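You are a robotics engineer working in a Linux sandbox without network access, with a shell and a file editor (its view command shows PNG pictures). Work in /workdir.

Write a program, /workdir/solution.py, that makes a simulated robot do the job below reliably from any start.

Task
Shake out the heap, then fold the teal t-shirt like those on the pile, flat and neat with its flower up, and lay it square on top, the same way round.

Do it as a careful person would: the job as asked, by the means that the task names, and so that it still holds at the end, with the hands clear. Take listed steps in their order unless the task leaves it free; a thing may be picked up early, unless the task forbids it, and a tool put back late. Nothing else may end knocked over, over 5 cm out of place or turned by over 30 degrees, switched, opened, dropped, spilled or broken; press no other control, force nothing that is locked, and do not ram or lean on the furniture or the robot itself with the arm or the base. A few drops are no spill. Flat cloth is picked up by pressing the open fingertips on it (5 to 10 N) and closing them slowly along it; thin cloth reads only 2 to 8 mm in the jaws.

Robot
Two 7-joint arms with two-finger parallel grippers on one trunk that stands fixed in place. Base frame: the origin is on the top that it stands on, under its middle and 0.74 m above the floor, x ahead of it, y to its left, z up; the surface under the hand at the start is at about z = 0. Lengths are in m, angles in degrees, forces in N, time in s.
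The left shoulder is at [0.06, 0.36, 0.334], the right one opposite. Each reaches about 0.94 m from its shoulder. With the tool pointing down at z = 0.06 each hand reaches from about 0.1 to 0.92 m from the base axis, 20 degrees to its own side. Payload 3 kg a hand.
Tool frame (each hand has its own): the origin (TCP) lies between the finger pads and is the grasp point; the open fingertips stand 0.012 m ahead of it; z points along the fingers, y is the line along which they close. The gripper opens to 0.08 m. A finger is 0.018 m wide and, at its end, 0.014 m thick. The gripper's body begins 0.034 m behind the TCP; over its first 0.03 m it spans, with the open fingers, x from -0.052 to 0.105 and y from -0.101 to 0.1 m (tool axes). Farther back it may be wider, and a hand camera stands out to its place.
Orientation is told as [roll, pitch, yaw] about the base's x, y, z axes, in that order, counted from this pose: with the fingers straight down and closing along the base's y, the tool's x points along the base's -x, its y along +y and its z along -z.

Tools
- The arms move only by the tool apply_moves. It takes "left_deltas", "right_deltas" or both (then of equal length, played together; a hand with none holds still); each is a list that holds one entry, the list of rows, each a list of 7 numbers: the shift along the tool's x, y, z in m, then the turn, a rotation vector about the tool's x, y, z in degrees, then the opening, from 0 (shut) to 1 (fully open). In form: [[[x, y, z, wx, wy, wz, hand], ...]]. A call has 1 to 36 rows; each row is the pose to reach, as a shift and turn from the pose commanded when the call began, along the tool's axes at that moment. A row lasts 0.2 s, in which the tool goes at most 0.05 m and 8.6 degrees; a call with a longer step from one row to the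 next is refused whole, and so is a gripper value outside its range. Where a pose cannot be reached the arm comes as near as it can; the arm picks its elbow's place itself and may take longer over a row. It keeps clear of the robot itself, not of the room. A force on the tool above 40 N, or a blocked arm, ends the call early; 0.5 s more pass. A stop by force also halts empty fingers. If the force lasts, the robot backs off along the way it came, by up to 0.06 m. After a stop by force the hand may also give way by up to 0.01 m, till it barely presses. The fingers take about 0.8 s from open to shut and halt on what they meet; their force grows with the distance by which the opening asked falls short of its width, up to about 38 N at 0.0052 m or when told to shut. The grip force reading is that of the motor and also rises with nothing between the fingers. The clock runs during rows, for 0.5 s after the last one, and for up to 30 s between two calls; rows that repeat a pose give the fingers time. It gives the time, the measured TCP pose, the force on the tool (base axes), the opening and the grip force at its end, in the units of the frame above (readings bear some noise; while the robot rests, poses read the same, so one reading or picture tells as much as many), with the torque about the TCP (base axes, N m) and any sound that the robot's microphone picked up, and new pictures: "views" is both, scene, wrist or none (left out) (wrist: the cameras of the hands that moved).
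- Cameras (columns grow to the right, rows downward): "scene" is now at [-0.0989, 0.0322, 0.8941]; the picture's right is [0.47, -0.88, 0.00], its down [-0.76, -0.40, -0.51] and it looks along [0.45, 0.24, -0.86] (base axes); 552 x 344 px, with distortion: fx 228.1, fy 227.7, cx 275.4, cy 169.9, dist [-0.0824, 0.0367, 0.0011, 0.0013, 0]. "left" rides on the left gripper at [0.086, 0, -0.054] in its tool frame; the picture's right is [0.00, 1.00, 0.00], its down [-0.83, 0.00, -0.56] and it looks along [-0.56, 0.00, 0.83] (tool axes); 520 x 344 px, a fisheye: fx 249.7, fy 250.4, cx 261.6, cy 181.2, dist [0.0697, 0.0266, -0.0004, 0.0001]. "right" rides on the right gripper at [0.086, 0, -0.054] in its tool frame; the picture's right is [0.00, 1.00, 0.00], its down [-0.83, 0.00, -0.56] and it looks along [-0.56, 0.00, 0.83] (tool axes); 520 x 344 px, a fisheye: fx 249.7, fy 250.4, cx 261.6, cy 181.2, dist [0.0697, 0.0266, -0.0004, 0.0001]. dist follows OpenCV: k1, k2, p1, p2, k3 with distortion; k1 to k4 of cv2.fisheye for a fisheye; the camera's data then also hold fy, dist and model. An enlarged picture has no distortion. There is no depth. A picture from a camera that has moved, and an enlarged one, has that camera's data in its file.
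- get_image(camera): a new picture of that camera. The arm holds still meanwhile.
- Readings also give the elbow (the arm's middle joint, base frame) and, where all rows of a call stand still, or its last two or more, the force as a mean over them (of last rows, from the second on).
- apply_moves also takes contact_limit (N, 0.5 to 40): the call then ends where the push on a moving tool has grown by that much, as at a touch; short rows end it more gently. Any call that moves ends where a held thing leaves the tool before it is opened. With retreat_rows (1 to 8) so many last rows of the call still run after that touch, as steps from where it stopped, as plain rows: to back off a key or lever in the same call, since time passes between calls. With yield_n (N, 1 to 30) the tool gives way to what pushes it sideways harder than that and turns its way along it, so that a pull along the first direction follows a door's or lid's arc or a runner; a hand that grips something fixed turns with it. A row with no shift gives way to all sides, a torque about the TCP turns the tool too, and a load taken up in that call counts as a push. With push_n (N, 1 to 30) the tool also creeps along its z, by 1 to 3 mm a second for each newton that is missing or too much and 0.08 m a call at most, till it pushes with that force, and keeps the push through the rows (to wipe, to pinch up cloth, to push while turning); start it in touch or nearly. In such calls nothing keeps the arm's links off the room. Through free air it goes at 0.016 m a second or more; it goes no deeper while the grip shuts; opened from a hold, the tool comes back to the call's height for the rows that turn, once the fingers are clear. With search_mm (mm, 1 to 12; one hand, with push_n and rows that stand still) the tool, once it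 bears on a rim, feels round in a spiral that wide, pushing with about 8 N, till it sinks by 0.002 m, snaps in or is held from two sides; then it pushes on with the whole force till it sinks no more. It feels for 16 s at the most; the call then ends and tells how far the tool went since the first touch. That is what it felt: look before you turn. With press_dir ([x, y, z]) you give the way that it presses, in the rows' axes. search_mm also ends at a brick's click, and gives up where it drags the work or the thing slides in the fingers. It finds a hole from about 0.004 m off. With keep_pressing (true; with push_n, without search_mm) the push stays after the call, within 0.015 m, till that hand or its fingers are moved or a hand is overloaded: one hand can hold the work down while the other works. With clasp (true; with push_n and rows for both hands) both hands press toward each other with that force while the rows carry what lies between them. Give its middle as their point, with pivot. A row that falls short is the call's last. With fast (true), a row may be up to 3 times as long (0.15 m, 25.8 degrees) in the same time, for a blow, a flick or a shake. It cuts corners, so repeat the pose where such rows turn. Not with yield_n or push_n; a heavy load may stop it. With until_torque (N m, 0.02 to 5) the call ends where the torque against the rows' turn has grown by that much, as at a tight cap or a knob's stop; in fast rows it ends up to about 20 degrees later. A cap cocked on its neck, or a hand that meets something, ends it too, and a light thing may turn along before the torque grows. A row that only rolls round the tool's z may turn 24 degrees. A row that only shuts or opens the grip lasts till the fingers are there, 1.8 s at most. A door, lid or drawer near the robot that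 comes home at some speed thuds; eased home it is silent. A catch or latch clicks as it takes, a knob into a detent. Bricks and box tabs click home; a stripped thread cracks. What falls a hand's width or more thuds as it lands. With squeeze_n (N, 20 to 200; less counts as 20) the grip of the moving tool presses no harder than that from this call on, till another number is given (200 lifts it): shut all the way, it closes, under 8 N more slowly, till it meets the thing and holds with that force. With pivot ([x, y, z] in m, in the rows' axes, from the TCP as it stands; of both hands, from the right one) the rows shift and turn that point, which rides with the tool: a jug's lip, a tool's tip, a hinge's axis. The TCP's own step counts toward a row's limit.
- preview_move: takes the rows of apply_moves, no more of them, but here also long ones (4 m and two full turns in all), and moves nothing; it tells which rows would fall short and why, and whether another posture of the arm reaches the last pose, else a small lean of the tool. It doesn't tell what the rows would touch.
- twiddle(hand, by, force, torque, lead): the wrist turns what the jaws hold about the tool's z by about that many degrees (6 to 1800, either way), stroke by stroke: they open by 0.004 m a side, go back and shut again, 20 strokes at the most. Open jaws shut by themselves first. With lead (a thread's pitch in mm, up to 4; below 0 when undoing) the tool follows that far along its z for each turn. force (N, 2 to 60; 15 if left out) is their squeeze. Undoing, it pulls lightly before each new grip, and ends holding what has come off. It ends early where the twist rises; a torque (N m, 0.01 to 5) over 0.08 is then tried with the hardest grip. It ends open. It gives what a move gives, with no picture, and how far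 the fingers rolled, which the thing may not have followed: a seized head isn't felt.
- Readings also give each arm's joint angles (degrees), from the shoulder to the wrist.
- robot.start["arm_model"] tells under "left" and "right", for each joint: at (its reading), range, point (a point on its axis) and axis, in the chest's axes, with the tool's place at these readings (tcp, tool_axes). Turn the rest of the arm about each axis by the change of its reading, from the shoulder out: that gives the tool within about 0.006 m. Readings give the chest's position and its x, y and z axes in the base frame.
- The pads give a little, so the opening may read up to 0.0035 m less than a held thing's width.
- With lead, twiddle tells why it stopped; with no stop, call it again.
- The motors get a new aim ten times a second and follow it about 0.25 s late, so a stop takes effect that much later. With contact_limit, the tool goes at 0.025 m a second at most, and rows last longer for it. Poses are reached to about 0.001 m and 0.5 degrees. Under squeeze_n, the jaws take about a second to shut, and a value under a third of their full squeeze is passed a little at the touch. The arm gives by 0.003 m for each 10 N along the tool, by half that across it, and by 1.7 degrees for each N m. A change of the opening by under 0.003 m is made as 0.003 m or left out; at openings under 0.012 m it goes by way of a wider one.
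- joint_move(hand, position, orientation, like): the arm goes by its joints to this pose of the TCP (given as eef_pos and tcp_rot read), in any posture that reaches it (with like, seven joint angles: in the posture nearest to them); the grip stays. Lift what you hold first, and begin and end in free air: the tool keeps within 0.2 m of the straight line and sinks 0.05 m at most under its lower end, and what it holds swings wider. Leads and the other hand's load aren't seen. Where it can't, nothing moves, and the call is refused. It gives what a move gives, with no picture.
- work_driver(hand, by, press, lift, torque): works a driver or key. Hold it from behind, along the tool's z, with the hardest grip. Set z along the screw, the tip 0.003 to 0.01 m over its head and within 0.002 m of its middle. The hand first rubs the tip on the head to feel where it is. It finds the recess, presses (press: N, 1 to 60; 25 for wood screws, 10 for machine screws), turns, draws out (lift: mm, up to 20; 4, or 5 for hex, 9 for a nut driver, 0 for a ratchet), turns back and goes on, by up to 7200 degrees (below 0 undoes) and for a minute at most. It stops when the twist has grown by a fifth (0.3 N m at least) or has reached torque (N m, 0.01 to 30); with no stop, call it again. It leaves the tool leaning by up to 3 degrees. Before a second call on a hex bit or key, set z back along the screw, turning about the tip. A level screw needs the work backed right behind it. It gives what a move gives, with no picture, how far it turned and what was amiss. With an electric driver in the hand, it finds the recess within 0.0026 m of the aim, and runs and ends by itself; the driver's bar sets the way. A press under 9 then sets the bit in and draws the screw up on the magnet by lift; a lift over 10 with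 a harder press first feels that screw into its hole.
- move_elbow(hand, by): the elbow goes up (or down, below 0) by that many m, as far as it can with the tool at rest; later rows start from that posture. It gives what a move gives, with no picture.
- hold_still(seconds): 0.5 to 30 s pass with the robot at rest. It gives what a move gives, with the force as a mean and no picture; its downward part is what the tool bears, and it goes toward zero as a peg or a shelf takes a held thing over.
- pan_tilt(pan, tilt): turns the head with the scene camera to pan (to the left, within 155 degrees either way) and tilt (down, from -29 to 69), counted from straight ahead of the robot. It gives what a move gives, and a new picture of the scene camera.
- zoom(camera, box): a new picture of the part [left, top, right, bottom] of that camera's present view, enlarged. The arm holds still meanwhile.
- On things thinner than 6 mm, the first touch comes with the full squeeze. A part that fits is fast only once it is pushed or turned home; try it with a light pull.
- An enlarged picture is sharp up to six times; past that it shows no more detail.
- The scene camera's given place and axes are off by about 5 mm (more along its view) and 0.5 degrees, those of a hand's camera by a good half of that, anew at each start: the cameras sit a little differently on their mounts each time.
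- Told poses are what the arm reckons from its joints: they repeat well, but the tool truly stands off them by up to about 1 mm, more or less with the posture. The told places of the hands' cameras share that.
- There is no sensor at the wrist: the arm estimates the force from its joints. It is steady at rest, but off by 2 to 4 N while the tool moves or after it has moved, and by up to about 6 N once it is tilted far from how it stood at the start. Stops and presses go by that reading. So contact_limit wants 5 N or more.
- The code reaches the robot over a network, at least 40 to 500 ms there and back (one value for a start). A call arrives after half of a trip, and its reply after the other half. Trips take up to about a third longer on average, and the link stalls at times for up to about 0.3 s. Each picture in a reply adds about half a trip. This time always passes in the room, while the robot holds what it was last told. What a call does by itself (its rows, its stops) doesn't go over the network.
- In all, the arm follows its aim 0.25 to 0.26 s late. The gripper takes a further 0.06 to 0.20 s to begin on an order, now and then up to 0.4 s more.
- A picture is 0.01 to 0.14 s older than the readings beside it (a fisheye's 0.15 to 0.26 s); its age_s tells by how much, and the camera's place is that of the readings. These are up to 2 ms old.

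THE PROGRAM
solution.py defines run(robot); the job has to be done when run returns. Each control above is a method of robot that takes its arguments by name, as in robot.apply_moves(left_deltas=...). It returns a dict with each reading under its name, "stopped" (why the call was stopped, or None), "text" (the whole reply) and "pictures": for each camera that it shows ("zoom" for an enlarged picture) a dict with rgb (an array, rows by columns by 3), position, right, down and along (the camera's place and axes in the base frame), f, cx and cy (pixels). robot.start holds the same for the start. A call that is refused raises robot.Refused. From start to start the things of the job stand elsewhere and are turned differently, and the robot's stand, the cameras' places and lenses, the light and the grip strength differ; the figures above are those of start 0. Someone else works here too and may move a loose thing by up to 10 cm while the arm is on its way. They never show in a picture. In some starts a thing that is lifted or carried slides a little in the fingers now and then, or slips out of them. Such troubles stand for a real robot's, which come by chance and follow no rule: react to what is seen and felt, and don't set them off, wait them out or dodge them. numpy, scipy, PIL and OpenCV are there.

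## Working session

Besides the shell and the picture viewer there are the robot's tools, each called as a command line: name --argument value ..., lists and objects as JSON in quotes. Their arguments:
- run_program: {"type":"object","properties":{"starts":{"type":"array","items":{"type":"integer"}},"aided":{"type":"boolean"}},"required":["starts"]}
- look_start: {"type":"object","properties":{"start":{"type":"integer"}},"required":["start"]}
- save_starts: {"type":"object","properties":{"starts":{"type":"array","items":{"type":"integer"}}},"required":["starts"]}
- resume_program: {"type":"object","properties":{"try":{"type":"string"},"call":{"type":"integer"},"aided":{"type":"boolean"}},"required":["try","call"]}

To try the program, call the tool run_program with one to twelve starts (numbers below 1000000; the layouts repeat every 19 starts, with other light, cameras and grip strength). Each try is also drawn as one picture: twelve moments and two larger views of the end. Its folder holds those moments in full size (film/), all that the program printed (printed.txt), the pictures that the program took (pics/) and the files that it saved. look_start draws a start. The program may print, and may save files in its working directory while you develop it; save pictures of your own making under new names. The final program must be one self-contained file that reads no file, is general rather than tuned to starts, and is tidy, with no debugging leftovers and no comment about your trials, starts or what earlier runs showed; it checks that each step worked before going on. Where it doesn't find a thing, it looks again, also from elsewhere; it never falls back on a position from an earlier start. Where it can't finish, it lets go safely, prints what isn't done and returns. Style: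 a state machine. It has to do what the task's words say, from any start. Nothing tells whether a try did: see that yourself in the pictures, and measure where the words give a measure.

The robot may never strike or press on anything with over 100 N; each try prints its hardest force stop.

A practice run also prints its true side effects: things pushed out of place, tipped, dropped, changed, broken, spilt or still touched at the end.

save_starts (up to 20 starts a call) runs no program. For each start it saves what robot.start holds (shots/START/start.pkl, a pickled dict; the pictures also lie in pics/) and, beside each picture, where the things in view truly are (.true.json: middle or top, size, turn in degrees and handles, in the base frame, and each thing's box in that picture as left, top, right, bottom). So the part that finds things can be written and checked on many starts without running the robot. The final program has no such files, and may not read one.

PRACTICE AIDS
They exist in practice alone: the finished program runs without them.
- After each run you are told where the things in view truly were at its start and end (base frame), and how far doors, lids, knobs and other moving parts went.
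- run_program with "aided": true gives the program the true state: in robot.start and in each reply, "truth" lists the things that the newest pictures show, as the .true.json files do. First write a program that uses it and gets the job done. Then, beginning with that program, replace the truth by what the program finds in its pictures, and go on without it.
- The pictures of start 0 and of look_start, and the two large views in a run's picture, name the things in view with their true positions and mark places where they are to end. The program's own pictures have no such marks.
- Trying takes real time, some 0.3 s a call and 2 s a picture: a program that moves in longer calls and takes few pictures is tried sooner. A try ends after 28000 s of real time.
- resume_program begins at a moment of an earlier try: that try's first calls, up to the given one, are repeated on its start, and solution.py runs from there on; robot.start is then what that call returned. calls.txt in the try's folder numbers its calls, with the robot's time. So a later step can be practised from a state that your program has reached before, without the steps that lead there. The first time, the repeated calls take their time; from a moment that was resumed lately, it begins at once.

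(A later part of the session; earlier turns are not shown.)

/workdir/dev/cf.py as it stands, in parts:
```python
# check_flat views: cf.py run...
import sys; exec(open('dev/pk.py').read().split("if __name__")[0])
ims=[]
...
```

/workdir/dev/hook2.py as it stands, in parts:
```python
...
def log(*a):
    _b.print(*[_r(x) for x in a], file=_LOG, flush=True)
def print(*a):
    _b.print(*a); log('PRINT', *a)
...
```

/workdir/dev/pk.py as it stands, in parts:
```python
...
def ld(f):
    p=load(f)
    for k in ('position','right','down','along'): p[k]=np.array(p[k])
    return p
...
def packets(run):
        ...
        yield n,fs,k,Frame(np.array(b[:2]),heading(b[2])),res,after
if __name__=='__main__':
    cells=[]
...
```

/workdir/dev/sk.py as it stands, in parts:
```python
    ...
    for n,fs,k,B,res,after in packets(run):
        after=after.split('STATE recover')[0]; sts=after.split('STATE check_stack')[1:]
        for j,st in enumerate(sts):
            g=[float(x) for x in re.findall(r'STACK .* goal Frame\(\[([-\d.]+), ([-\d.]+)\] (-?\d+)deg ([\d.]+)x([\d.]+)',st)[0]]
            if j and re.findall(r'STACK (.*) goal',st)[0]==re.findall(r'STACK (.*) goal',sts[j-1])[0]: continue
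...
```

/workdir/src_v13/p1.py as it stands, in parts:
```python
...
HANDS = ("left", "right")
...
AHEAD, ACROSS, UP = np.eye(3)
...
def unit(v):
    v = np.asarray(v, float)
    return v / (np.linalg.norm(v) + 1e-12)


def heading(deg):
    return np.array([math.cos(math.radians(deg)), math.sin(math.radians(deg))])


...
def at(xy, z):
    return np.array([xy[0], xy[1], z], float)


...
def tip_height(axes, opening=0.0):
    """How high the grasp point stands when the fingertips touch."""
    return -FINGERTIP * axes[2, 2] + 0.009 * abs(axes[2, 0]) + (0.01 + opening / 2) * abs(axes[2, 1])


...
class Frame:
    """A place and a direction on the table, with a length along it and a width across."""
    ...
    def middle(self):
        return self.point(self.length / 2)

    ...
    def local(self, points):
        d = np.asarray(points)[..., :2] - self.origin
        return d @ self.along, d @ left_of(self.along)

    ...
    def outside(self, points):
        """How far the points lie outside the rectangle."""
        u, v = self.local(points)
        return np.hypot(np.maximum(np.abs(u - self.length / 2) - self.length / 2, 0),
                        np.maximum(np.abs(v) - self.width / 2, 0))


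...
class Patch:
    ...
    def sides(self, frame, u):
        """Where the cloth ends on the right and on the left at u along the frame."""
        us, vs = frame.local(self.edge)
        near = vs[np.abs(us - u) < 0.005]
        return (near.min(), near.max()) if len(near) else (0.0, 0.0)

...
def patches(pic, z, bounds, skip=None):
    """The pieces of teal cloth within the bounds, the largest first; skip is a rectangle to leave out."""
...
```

View /workdir/pics/m.png

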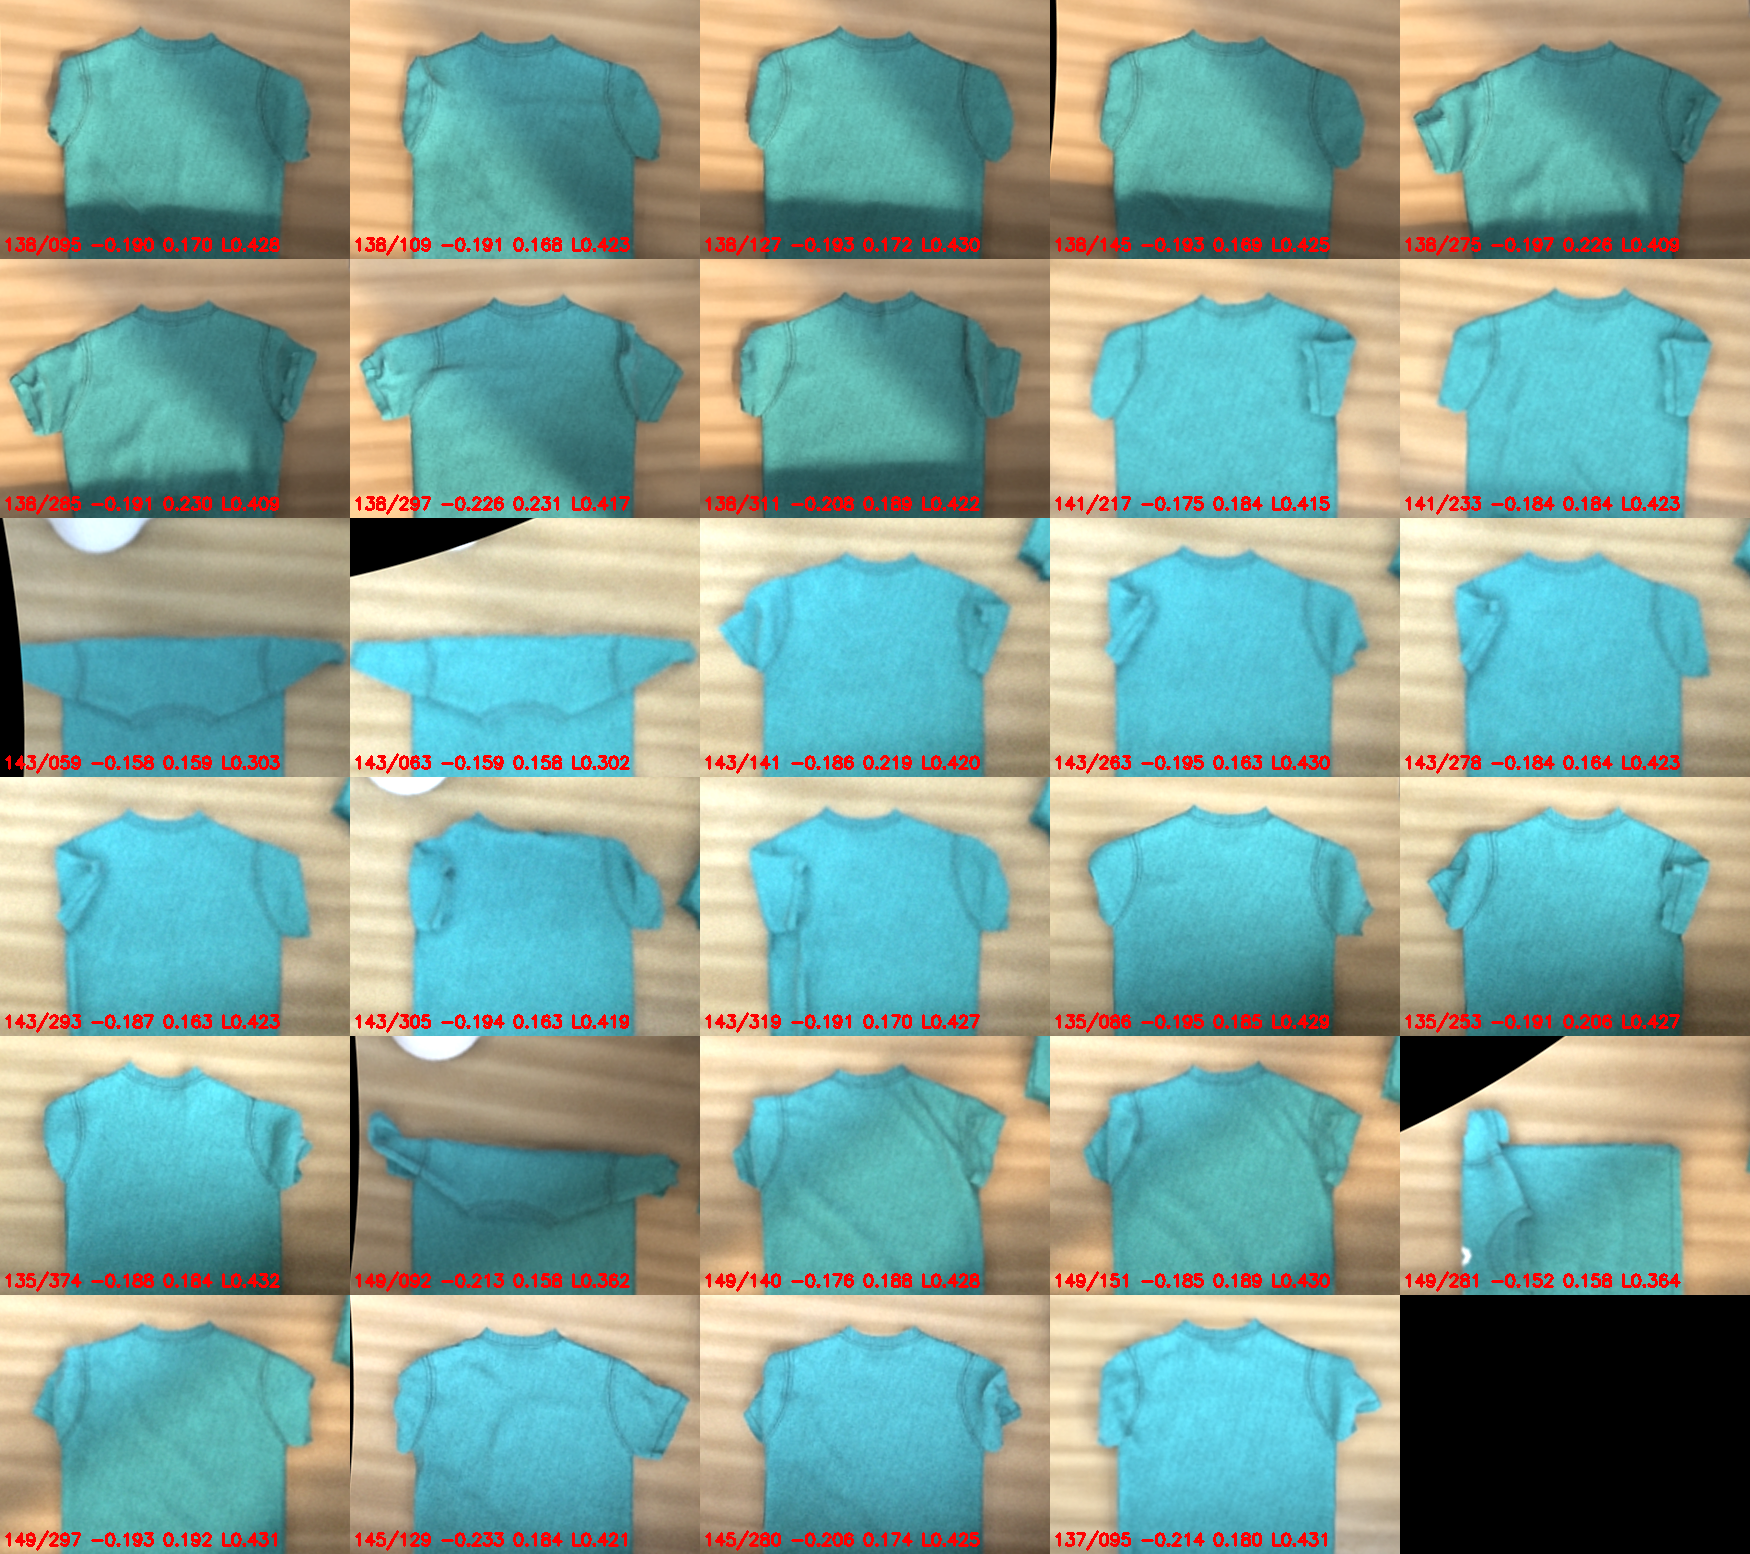

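```bash
cd /workdir && cat > /tmp/rel.py <<'E'
import glob,re,ast
exec(open('src/p1.py').read())
for d in sorted(glob.glob('runs/04[456]_*')):
    L=open(d+'/log.txt').read()
    for part in L.split('STATE fold_half')[1:]:
        if 'STATE check_packet' not in part: continue
        a,b=part.split('STATE check_packet')[:2]
        m=re.findall(r'let_go (\{.*\})',a)
        o=ast.literal_eval(m[-1]); s=''
        for h in HANDS:
            p,yaw,z=o[h]; z=unit(z); y=at(heading(yaw+90),0); y[2]=-(y@z)/z[2]; y=unit(y); ax=np.column_stack([np.cross(y,z),y,z])
            s+=' %s tip %.3f yaw %4.0f yz %.2f'%(h[0],p[2]-tip_height(ax,0.028),yaw,abs(y[2]))
        sw=re.findall(r'apply .*l ([-\d.]+) .* r ([-\d.]+) ',a.split('let_go')[-1])
        s+=' sweep %.3f %.3f'%(float(sw[1][0])-float(sw[0][0]),float(sw[1][1])-float(sw[0][1]))
        fl=re.search(r'flowers \[\[\[.*?\], -?\d+, ([\d.]+)',b); af=re.search(r'as_folded (None|Frame.*? ([\d.]+x[\d.]+))',b)
        print(d[5:],s,'round',fl and fl.group(1),af and af.group(2))
E
python3 /tmp/rel.py
```

```text
044_start84  l tip 0.011 yaw  -95 yz 0.57 r tip 0.012 yaw  -43 yz 0.45 sweep 0.001 0.011 round 0.95 0.241x0.181
044_start85  l tip 0.022 yaw -107 yz 0.09 r tip 0.012 yaw  -57 yz 0.52 sweep 0.005 0.019 round 0.88 0.214x0.197
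044_start86  l tip 0.016 yaw -101 yz 0.34 r tip 0.012 yaw  -50 yz 0.49 sweep 0.016 0.024 round 0.97 0.237x0.202
044_start87  l tip 0.011 yaw   66 yz 0.54 r tip 0.016 yaw   85 yz 0.34 sweep 0.015 0.016 round 0.96 0.225x0.178
044_start90  l tip 0.016 yaw -105 yz 0.33 r tip 0.012 yaw  -54 yz 0.50 sweep 0.017 0.022 round 0.97 0.224x0.183
044_start91  l tip 0.012 yaw   49 yz 0.48 r tip 0.015 yaw  100 yz 0.34 sweep -0.009 0.014 round 0.85 None
044_start92  l tip 0.016 yaw -103 yz 0.34 r tip 0.012 yaw  -51 yz 0.49 sweep 0.017 -0.008 round 0.95 0.217x0.182
044_start93  l tip 0.011 yaw   54 yz 0.50 r tip 0.015 yaw  105 yz 0.33 sweep 0.034 0.012 round 0.94 0.241x0.191
044_start94  l tip 0.011 yaw   54 yz 0.50 r tip 0.015 yaw  105 yz 0.33 sweep 0.034 0.013 round 0.96 0.232x0.186
044_start98  l tip 0.020 yaw -110 yz 0.09 r tip 0.014 yaw  -63 yz 0.32 sweep -0.002 0.013 round 0.97 0.218x0.186
045_start100  l tip 0.020 yaw -120 yz 0.09 r tip 0.019 yaw  -90 yz 0.09 sweep 0.054 0.055 round 0.94 0.221x0.173
045_start101  l tip 0.022 yaw  -89 yz 0.09 r tip 0.019 yaw  -44 yz 0.09 sweep 0.055 0.054 round 0.97 0.218x0.198
045_start102  l tip 0.022 yaw -107 yz 0.09 r tip 0.014 yaw  -60 yz 0.31 sweep 0.041 0.041 round 0.92 0.216x0.177
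045_start103  l tip 0.013 yaw   34 yz 0.40 r tip 0.015 yaw   85 yz 0.34 sweep 0.055 0.055 round 0.93 0.229x0.179
045_start104  l tip 0.022 yaw -106 yz 0.08 r tip 0.019 yaw  -31 yz 0.09 sweep 0.056 0.056 round 0.98 0.223x0.222
045_start105  l tip 0.022 yaw -100 yz 0.09 r tip 0.019 yaw  -55 yz 0.09 sweep 0.054 0.056 round 0.83 None
045_start108  l tip 0.020 yaw -107 yz 0.09 r tip 0.014 yaw  -60 yz 0.31 sweep 0.054 0.041 round 0.91 0.219x0.173
045_start110  l tip 0.014 yaw   56 yz 0.30 r tip 0.020 yaw  103 yz 0.09 sweep 0.055 0.055 round 0.97 0.219x0.188
045_start114  l tip 0.019 yaw   80 yz 0.09 r tip 0.020 yaw  -25 yz 0.09 sweep 0.055 0.054 round 0.73 0.204x0.182
045_start116  l tip 0.020 yaw -119 yz 0.09 r tip 0.019 yaw  -89 yz 0.09 sweep 0.055 0.040 round 0.96 0.215x0.189
046_start133  l tip 0.019 yaw   79 yz 0.09 r tip 0.020 yaw  -26 yz 0.09 sweep 0.055 0.055 round 0.95 0.225x0.187
046_start133  l tip 0.019 yaw   90 yz 0.09 r tip 0.020 yaw  120 yz 0.09 sweep 0.056 0.055 round 0.92 0.222x0.187
046_start135  l tip 0.014 yaw   57 yz 0.30 r tip 0.020 yaw  104 yz 0.09 sweep 0.041 0.054 round 0.98 0.230x0.183
046_start135  l tip 0.019 yaw   88 yz 0.09 r tip 0.020 yaw  118 yz 0.09 sweep 0.055 0.055 round 0.87 0.227x0.181
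046_start135  l tip 0.019 yaw   79 yz 0.09 r tip 0.020 yaw  124 yz 0.09 sweep 0.055 0.055 round 0.85 0.232x0.190
046_start137  l tip 0.020 yaw -104 yz 0.09 r tip 0.013 yaw  -38 yz 0.42 sweep 0.056 0.055 round 0.93 0.236x0.188
046_start138  l tip 0.020 yaw -109 yz 0.09 r tip 0.014 yaw  -62 yz 0.31 sweep 0.042 0.040 round 0.79 0.223x0.191
046_start140  l tip 0.022 yaw -106 yz 0.09 r tip 0.013 yaw  -40 yz 0.43 sweep 0.055 0.055 round 0.92 0.196x0.200
046_start140  l tip 0.017 yaw  -90 yz 0.34 r tip 0.013 yaw  -39 yz 0.43 sweep 0.055 0.055 round 0.93 0.192x0.237
046_start140  l tip 0.022 yaw -105 yz 0.09 r tip 0.013 yaw  -39 yz 0.43 sweep 0.055 0.055 round 0.86 0.202x0.216
046_start141  l tip 0.012 yaw   41 yz 0.44 r tip 0.014 yaw  -37 yz 0.41 sweep 0.054 0.055 round 0.98 0.238x0.188
046_start143  l tip 0.022 yaw -106 yz 0.09 r tip 0.012 yaw  -40 yz 0.44 sweep 0.055 0.055 round 0.93 None
046_start143  l tip 0.022 yaw -104 yz 0.09 r tip 0.013 yaw  -38 yz 0.42 sweep 0.055 0.055 round 0.9 0.229x0.183
046_start145  l tip 0.022 yaw -100 yz 0.08 r tip 0.015 yaw  -53 yz 0.29 sweep 0.054 0.041 round 0.84 0.227x0.184
046_start146  l tip 0.013 yaw   39 yz 0.43 r tip 0.017 yaw   90 yz 0.34 sweep 0.055 0.042 round 0.97 0.226x0.189
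046_start148  l tip 0.013 yaw   37 yz 0.42 r tip 0.012 yaw  -40 yz 0.44 sweep 0.055 0.054 round 0.98 0.238x0.189
046_start149  l tip 0.022 yaw -107 yz 0.09 r tip 0.016 yaw  -45 yz 0.27 sweep 0.054 0.042 round 0.98 0.226x0.197
046_start149  l tip 0.022 yaw -105 yz 0.09 r tip 0.013 yaw  -39 yz 0.43 sweep 0.054 0.056 round 0.9 0.231x0.190
046_start150  l tip 0.020 yaw -108 yz 0.09 r tip 0.012 yaw  -42 yz 0.45 sweep 0.056 0.055 round 0.93 0.234x0.181
```

```bash
cd /workdir && cat > dev/se.py <<'E'
import sys; exec(open('dev/pk.py').read().split("if __name__")[0])
for run in sys.argv[1:]:
    for n,fs,k,B,res,after in packets(run):
        after=after.split('STATE recover')[0]; sts=after.split('STATE check_stack')[1:]
        if not sts: continue
        j=len(sts)-1; st=sts[j]
        g=[float(x) for x in re.findall(r'STACK .* goal Frame\(\[([-\d.]+), ([-\d.]+)\] (-?\d+)deg ([\d.]+)x([\d.]+)',st)[0]]
        G=Frame(np.array(g[:2]),heading(g[2]),g[3],g[4]); pic=ld(fs[k+4+j])
        s=min(patches(pic,0.052,Frame(np.array([-0.12,0.05]),AHEAD[:2],0.8,1.6)),key=lambda p:np.linalg.norm(p.centre-G.middle()))
        u,v=G.local(s.edge); u=u-G.length/2+0.005
        sd=np.array([s.sides(G,x) for x in np.arange(0.01,G.length-0.02,0.02)])
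        print(run[9:],n,'u %.3f %.3f v %.3f %.3f W %.3f out %.3f'%(u.min(),u.max(),v.min(),v.max(),np.ptp(v),G.outside(s.edge).max()),'R',(1000*sd[:,0]).astype(int),'L',(1000*sd[:,1]).astype(int),res[:20])
E
python3 dev/se.py 046_start133 046_start137 046_start141 046_start143 046_start146 046_start149 046_start150; cat dev/mock.py | sed -n 1,200p
```

```text
133 0 u -0.112 0.108 v -0.105 0.091 W 0.196 out 0.012 R [ -96  -99  -98 -100 -101 -102 -102 -103 -104 -104] L [88 90 91 90 89 90 90 89 90 88] check_stack: the pac
133 1 u -0.112 0.111 v -0.107 0.088 W 0.196 out 0.014 R [-101 -104 -106 -106 -106 -106 -106 -107 -107 -106] L [84 86 86 85 85 87 88 87 87 87] The shirt lies folde
137 0 u -0.122 0.114 v -0.097 0.121 W 0.219 out 0.027 R [-88 -96 -94 -93 -93 -93 -94 -94 -95 -97 -94] L [ 90  97  99 101 106 111 115 118 119 121 104] The shirt lies folde
141 0 u -0.121 0.115 v -0.110 0.104 W 0.214 out 0.016 R [ -88 -107 -109 -109 -107 -106 -104 -103 -103 -106 -105] L [ 74  80  83  86  89  93  98 100 102 103  74] The shirt lies folde
143 1 u -0.117 0.112 v -0.121 0.092 W 0.213 out 0.030 R [ -86  -89  -92  -96 -102 -107 -110 -113 -116 -121] L [90 91 91 89 87 86 87 87 88 87] check_stack: the pac
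146 0 u -0.125 0.106 v -0.108 0.095 W 0.203 out 0.017 R [ -94  -96  -98 -100 -102 -104 -107 -108 -100  -98] L [95 94 94 93 91 88 84 82 82 80] The shirt lies folde
149 1 u -0.124 0.111 v -0.101 0.099 W 0.200 out 0.014 R [ -93  -97  -98 -100 -100 -100 -100  -99  -98  -96  -89] L [99 96 96 94 95 96 96 98 98 98 92] The shirt lies folde
150 0 u -0.116 0.114 v -0.099 0.092 W 0.191 out 0.009 R [-70 -96 -98 -97 -95 -96 -96 -96 -96 -95 -94] L [77 80 81 81 84 88 89 91 91 91 76] The shirt lies folde
"""Offline dry run: kinematic robot, painted pictures, scripted cloth."""
import sys,pickle,json,time
exec(open('src/p1.py').read()+open('src/p2.py').read()+open('src/p3.py').read())
PILES={0:(.163,.562,-17),1:None}
def dens(P,n=12):
    P=np.array(P,float); return np.vstack([np.linspace(a,b,n,endpoint=False) for a,b in zip(P,np.roll(P,-1,0))])
def shirt_poly(tuck):
    t=[(0.27,0.18),(0.36,0.18)] if tuck else [(0.27,0.205),(0.33,0.24)]
    h=[(0,0.157),(0.26,0.157)]+t+[(0.39,0.135),(0.44,0.055),(0.425,0)]
    return h+[(u,-v) for u,v in h[-2::-1]]
class Refused(Exception): pass
class Mock:
    Refused=Refused
    def __init__(s,n,case):
        s.start=pickle.load(open(f'shots/{n}/start.pkl','rb')); s.case=case
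        s.arms={h:Arm(s.start,h) for h in HANDS}; s.q={h:np.array([s.start[h+'_joint angles']]) for h in HANDS}
        s.w={h:0.08 for h in HANDS}; s.t=0; s.head=s.start['head pan, tilt']
        T=json.load(open(f'shots/{n}/pics/000_scene.true.json'))['things']; c=np.array(T[0]['centre'][:2])
        s.far=0.645 if c[0]<0.15 else 0.745; s.left=0.545 if c[1]<0 else 0.845
        import glob
        p=[t for m in (n,n+19) for f in glob.glob(f'shots/{m}/pics/*.true.json') for t in json.load(open(f))['things'] if 'yaw' in t]
        if p: p=max(p,key=lambda t:t['centre'][2]); pc,pa=np.array(p['centre'][:2]),p['yaw']+90
        else:
            b=[as_folded(x) for x in patches(s.start['pictures']['scene'],0.04,Room(s.far,s.left).bounds())]; b=[x for x in b if x][0]; pc,pa=b.point(b.length/2),angle_of(b.along)
        s.pile=Frame(pc-0.106*heading(pa),heading(pa),0.212,0.178)
        s.cloth=[c+0.085*heading(a) for a in range(0,360,30)]; s.cmd={h:s.fk(h) for h in HANDS}
        s.flower=None; s.worst={}; s.state=''; s.room=Room(s.far,s.left,s.pile,0.042); s.calls=0
    def fk(s,h):
        a=s.arms[h]; T,S=a.links(s.q[h]); return T[0,7]@a.tcp+S[0,7],T[0,7]@a.tool
    def reply(s,cams=()):
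        s.calls+=1
        r={'t':s.t,'stopped':None,'text':'','pictures':{c:s.paint(c) for c in cams}}
        for h in HANDS:
            p,R=s.fk(h); r[h+'_eef_pos']=p; r[h+'_tcp_rot']=Rotation.from_matrix(R@TOOL_DOWN).as_euler('xyz',degrees=True)
            r[h+'_gripper_width']=s.w[h]; r[h+'_contact_force']=[0,0,0]; r[h+'_joint angles']=s.q[h][0]
        return r
    def paint(s,cam):
        if cam in HANDS:
            pic=dict(s.start['pictures'][cam]); p,R=s.fk(cam)
            pic.update(position=p+R@HAND_CAMERA,right=R[:,1],down=R@[-.829,0,-.559],along=R@[-.559,0,.829])
        else:
            pic=dict(s.start['pictures']['scene']); pan,tilt=s.head; R=turn(UP,pan)@turn(ACROSS,tilt)
            pic.update(right=-R[:,1],down=-R[:,2],along=R[:,0])
        H,W=pic['rgb'].shape[:2]; im=np.full((H,W,3),(120,115,110),np.uint8)
        d=rays(pic,np.mgrid[:W,:H].reshape(2,-1).T); g=pic['position']-d*(pic['position'][2]/np.minimum(d[:,2:],-1e-6))
        im[((g[:,0]<s.far)&(g[:,0]>-.1)&(g[:,1]<s.left)&(g[:,1]>s.left-1.24)).reshape(W,H).T]=(160,125,85)
        def poly(P,z,c):
            P=np.insert(dens(P),2,z,axis=1)
            if ((P-pic['position'])@pic['along']).min()>0.03: cv2.fillPoly(im,[np.rint(project(pic,P)*8).astype(np.int32)],c,shift=3)
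        def flower(c,z):
            for k in range(5): poly([c+0.025*heading(72*k)+0.011*heading(a) for a in range(0,360,30)],z,(230,230,220))
        if cam in HANDS or s.left<0.6:
            poly(s.pile.corners(),0.042,(40,130,140)); flower(s.pile.point(0.075),0.042)
        if s.cloth is not None: poly(s.cloth,0.006,(40,130,140))
        if s.flower is not None: flower(s.flower,0.01)
        pic['rgb']=im; return pic
    def note(s):
        b={h:s.arms[h].balls(s.q[h])[0] for h in HANDS}
        v=dict(arms=gap(b['left'],RADIUS,b['right'],RADIUS),wall=min(min(s.room.to_far_wall(x),s.room.to_left_wall(x)) for x in b.values()),gnd=min(s.room.to_ground(x) for x in b.values()),q6=min(q[0,5] for q in s.q.values()),own=min(gap(x[WRIST],RADIUS[WRIST],x[TRUNK],RADIUS[TRUNK]) for x in b.values()))
        w=s.worst.setdefault(s.state,{})
        for k in v: w[k]=min(w.get(k,9),v[k])
    def apply_moves(s,views=None,fast=False,push_n=None,**k):
        hs=[h for h in HANDS if h+'_deltas' in k]; n=len(k[hs[0]+'_deltas'][0]); assert n<=36
        base=dict(s.cmd)
        for i in range(n):
            for h in hs:
                row=k[h+'_deltas'][0][i]; assert 0<=row[6]<=1
                p=base[h][0]+base[h][1]@row[:3]; R=base[h][1]@Rotation.from_rotvec(row[3:6],degrees=True).as_matrix()
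                f=3 if fast else 1
                if np.linalg.norm(p-s.cmd[h][0])>0.05*f or np.degrees(Rotation.from_matrix(R.T@s.cmd[h][1]).magnitude())>8.6*f: raise Refused('step')
                s.cmd[h]=p,R
                s.q[h],m=s.arms[h].solve(s.q[h],(p-(0.008*UP if push_n else 0))[None],R[None],8); s.w[h]=max(0.003,row[6]*JAW)
                w=s.worst.setdefault(s.state,{}); w['miss']=min(w.get('miss',0),-m[0])
            s.note(); s.t+=0.2
        if push_n:
            for h in hs: s.cmd[h]=s.fk(h)
        s.t+=0.7
        if views and s.state=='fold_side': return dict(s.reply(),pictures={h:dict(s.paint(h),rgb=np.zeros((344,520,3),np.uint8)) for h in hs})
        if views and s.state=='fold_half': s.cloth=[p-[0.11,0] for p in s.cloth]
        return s.reply(hs if views else ())
    def get_image(s,camera): return s.reply([camera])
    def pan_tilt(s,pan,tilt): s.head=pan,tilt; return s.reply(['scene'])
    def zoom(s,camera,box): return {'pictures':{'zoom':s.paint('scene')}}
    def move_elbow(s,hand,by):
        s.q[hand]=s.arms[hand].upright(*s.fk(hand))[None]; s.t+=2; return s.reply()
    def joint_move(s,hand,position,orientation,like):
        s.swings=getattr(s,'swings',0)+1
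        for q in np.linspace(s.q[hand][0],like,20): s.q[hand]=q[None]; s.note()
        s.cmd[hand]=s.fk(hand); s.t+=2; return s.reply()
_choose=Rig.choose
DEBUG=[False]
def why(rig,offers):
    res=rig.rehearse({h:[w for _,w in o] for h,o in offers.items()})
    for h in offers:
        balls,room,strain=res[h]; print('   why unreachable',int(np.isinf(strain).sum())); room=np.where(np.isinf(strain),-9+room,room)
        i=int(np.argmax(room)); b=balls[i]
        terms=dict(wall=np.minimum(rig.room.to_far_wall(b)-.015,rig.room.to_left_wall(b)-.025),own=gap(b[:,WRIST],RADIUS[WRIST],b[:,TRUNK],RADIUS[TRUNK])-.02,mast=gap(b[:,WRIST],RADIUS[WRIST],MAST[:,:3],MAST[:,3])-.01,gnd=3*rig.room.to_ground(b))
        w=offers[h][i][1]
        print('   why',h,'ok',int((room>=0).sum()),'/',len(room),'best',round(room[i],3),'cost',offers[h][i][0],{k:(round(float(v.min()),3),int(v.argmin())) for k,v in terms.items()},'of',len(b),np.round(w[1 if len(w)>1 else 0][0],3))
    g=[(gap(res['left'][0][i],RADIUS,res['right'][0][j],RADIUS),i,j) for i in (np.where((res['left'][1]>=0)&np.isfinite(res['left'][2]))[0] if 'left' in offers else [0])[:120] for j in (np.where((res['right'][1]>=0)&np.isfinite(res['right'][2]))[0] if 'right' in offers else [0])[:120]]
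    if g: x=max(g,key=lambda x:x[0].min()); k=int(x[0].argmin()); a,b=res['left'][0][x[1],k],res['right'][0][x[2],k]; d=cdist(a,b)-RADIUS[:,None]-RADIUS; print('   why arms',np.round(x[0],3).tolist(),np.unravel_index(d.argmin(),d.shape),a[-6].round(2),b[-6].round(2))
def choose(self,offers,*a):
    r=_choose(self,offers,*a)
    if r is None and DEBUG[0] and not a: why(self,offers)
    return r
Rig.choose=choose
_safe=Rig.safe
def safe(self,ways):
    r=_safe(self,ways)
    if not r and DEBUG[0]: why(self,{h:[(0,w)] for h,w in ways.items()}); print({h:self.joints(h).round() for h in HANDS},{h:yaw_of(self.axes(h)) for h in HANDS})
    return r
Rig.safe=safe
def dry(n,case,verbose=False):
    DEBUG[0]=verbose; m=Mock(n,case); job=Job(m); G=globals(); job.check_stack=lambda:None
    G['hanging_outline']=lambda pic,grip: np.rint(project(pic,np.array([grip,grip-(0.47 if job.passes else 0.3)*UP,grip-0.1*ACROSS]))).astype(int)
    G['lowest_tip']=lambda sc,a,b,grip: grip+[-0.03,0.03*(-1)**n,-(0.43 if job.passes else 0.24)]
    orig=job.let_go
    m.hem=np.array([-1.,0]); Patch.seam=lambda p,f: 0.05*(f.along@m.hem>0.9); m.up=case=='F'
    def let_go(hands,*a,**k):
        L,R=[job.rig.place(h)[:2] for h in HANDS]; st=m.state; c=(L+R)/2; m.flower=None
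        if st=='spread_by_corners':
            j=1 if n%2 else -1; m.cloth=[c+[x,j*y] for x,y in ((-.01,.26),(.05,.2),(.18,.05),(.25,-.07),(.27,-.14),(.15,-.15),(.03,-.2),(-.01,-.26))]
        elif st=='spread_by_sleeves':
            m.cloth=[c+p for p in ((-.01,.235),(.05,.2),(.06,.157),(.33,.157),(.33,-.157),(.06,-.157),(.05,-.2),(-.01,-.235))]
            m.hem=np.array([-1.,0])
            if case in 'STUV' and not hasattr(m,'did'):
                m.did=1
                m.hem=heading((90,-90,70,-110)['STUV'.index(case)]+10*(n%3-1)); f=Frame(c+[0.18,0]-0.2*m.hem,m.hem); m.cloth=[f.point(*p) for p in shirt_poly(1)]
        elif st=='spread_by_hem':
            d=np.array([-1.,0]); m.hem=d; m.f=Frame(c-0.025*d,d); m.P=np.array(shirt_poly(n%2)); m.cloth=[m.f.point(*p) for p in m.P]
            if case=='R' and not hasattr(m,'did'): m.did=1; m.f=Frame(c-0.025*d,d); m.cloth=[m.f.point(min(p[0],0.37),p[1]*0.94) for p in m.P]
            if m.up: m.flower=m.f.point(0.29)
        elif st in ('turn_over','spread_by_shoulders'):
            d=np.array([-1.,0]) if st!='turn_over' else np.array([0,1.])*np.sign((R-L)[0]); m.hem=d; m.up=False
            kk=0.33 if st!='turn_over' else 0.28
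            f=Frame(c-kk*d,d); m.cloth=[f.point(min(p[0],kk+0.02),p[1]) for p in shirt_poly(1)]
        elif st=='fold_side':
            sd=job.sides_left[0]; m.P[:,1]=sd*np.minimum(sd*m.P[:,1],job.crease(m.P[:,0])); m.cloth=[m.f.point(*p) for p in m.P]
        elif st=='fold_half':
            m.cloth=[c+p for p in ((-.175,.09),(.03,.092),(.045,.05),(.045,-.05),(.03,-.092),(-.175,-.09))]; m.flower=c+[-0.095,0]
        elif st=='tow': m.cloth=None
        if verbose or st=='tow': print('   release',st,[(h,np.round(job.rig.place(h),3).tolist(),round(yaw_of(job.rig.axes(h))),round(math.degrees(math.acos(min(1,-job.rig.axes(h)[2,2]))))) for h in hands])
        orig(hands,*a,**k)
    job.let_go=let_go
    state=job.survey; out=[]
    while state:
        m.state=state.__name__; t=time.time(); t0=m.t
        try: state=state()
        except Trouble as e:
            import traceback
            print(n,case,'TROUBLE in',m.state,e,[f.name+':%d'%f.lineno for f in traceback.extract_tb(e.__traceback__)][1:]); return job,m
        if verbose: print(m.state,'cpu %.1f sim %.0f'%(time.time()-t,m.t-t0),{k:round(float(v),3) for k,v in m.worst.get(m.state,{}).items()})
    print(n,case,'turned'*('turn_over' in m.worst),job.spreads,getattr(m,'swings',0),'ok t=%.0f calls=%d middle=%.2f top=%.3f'%(m.t,m.calls,job.middle,job.room.pile_top),{k:(round(float(min(w[k] for w in m.worst.values())),3),min(m.worst,key=lambda s:m.worst[s][k])) for k in ('arms','wall','q6','gnd','own')})
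    return job,m
if __name__=='__main__':
    ns=[int(a) for a in sys.argv[2:]]
    for n in ns:
        for case in sys.argv[1].replace('v',''): dry(n,case,'v' in sys.argv[1])
```

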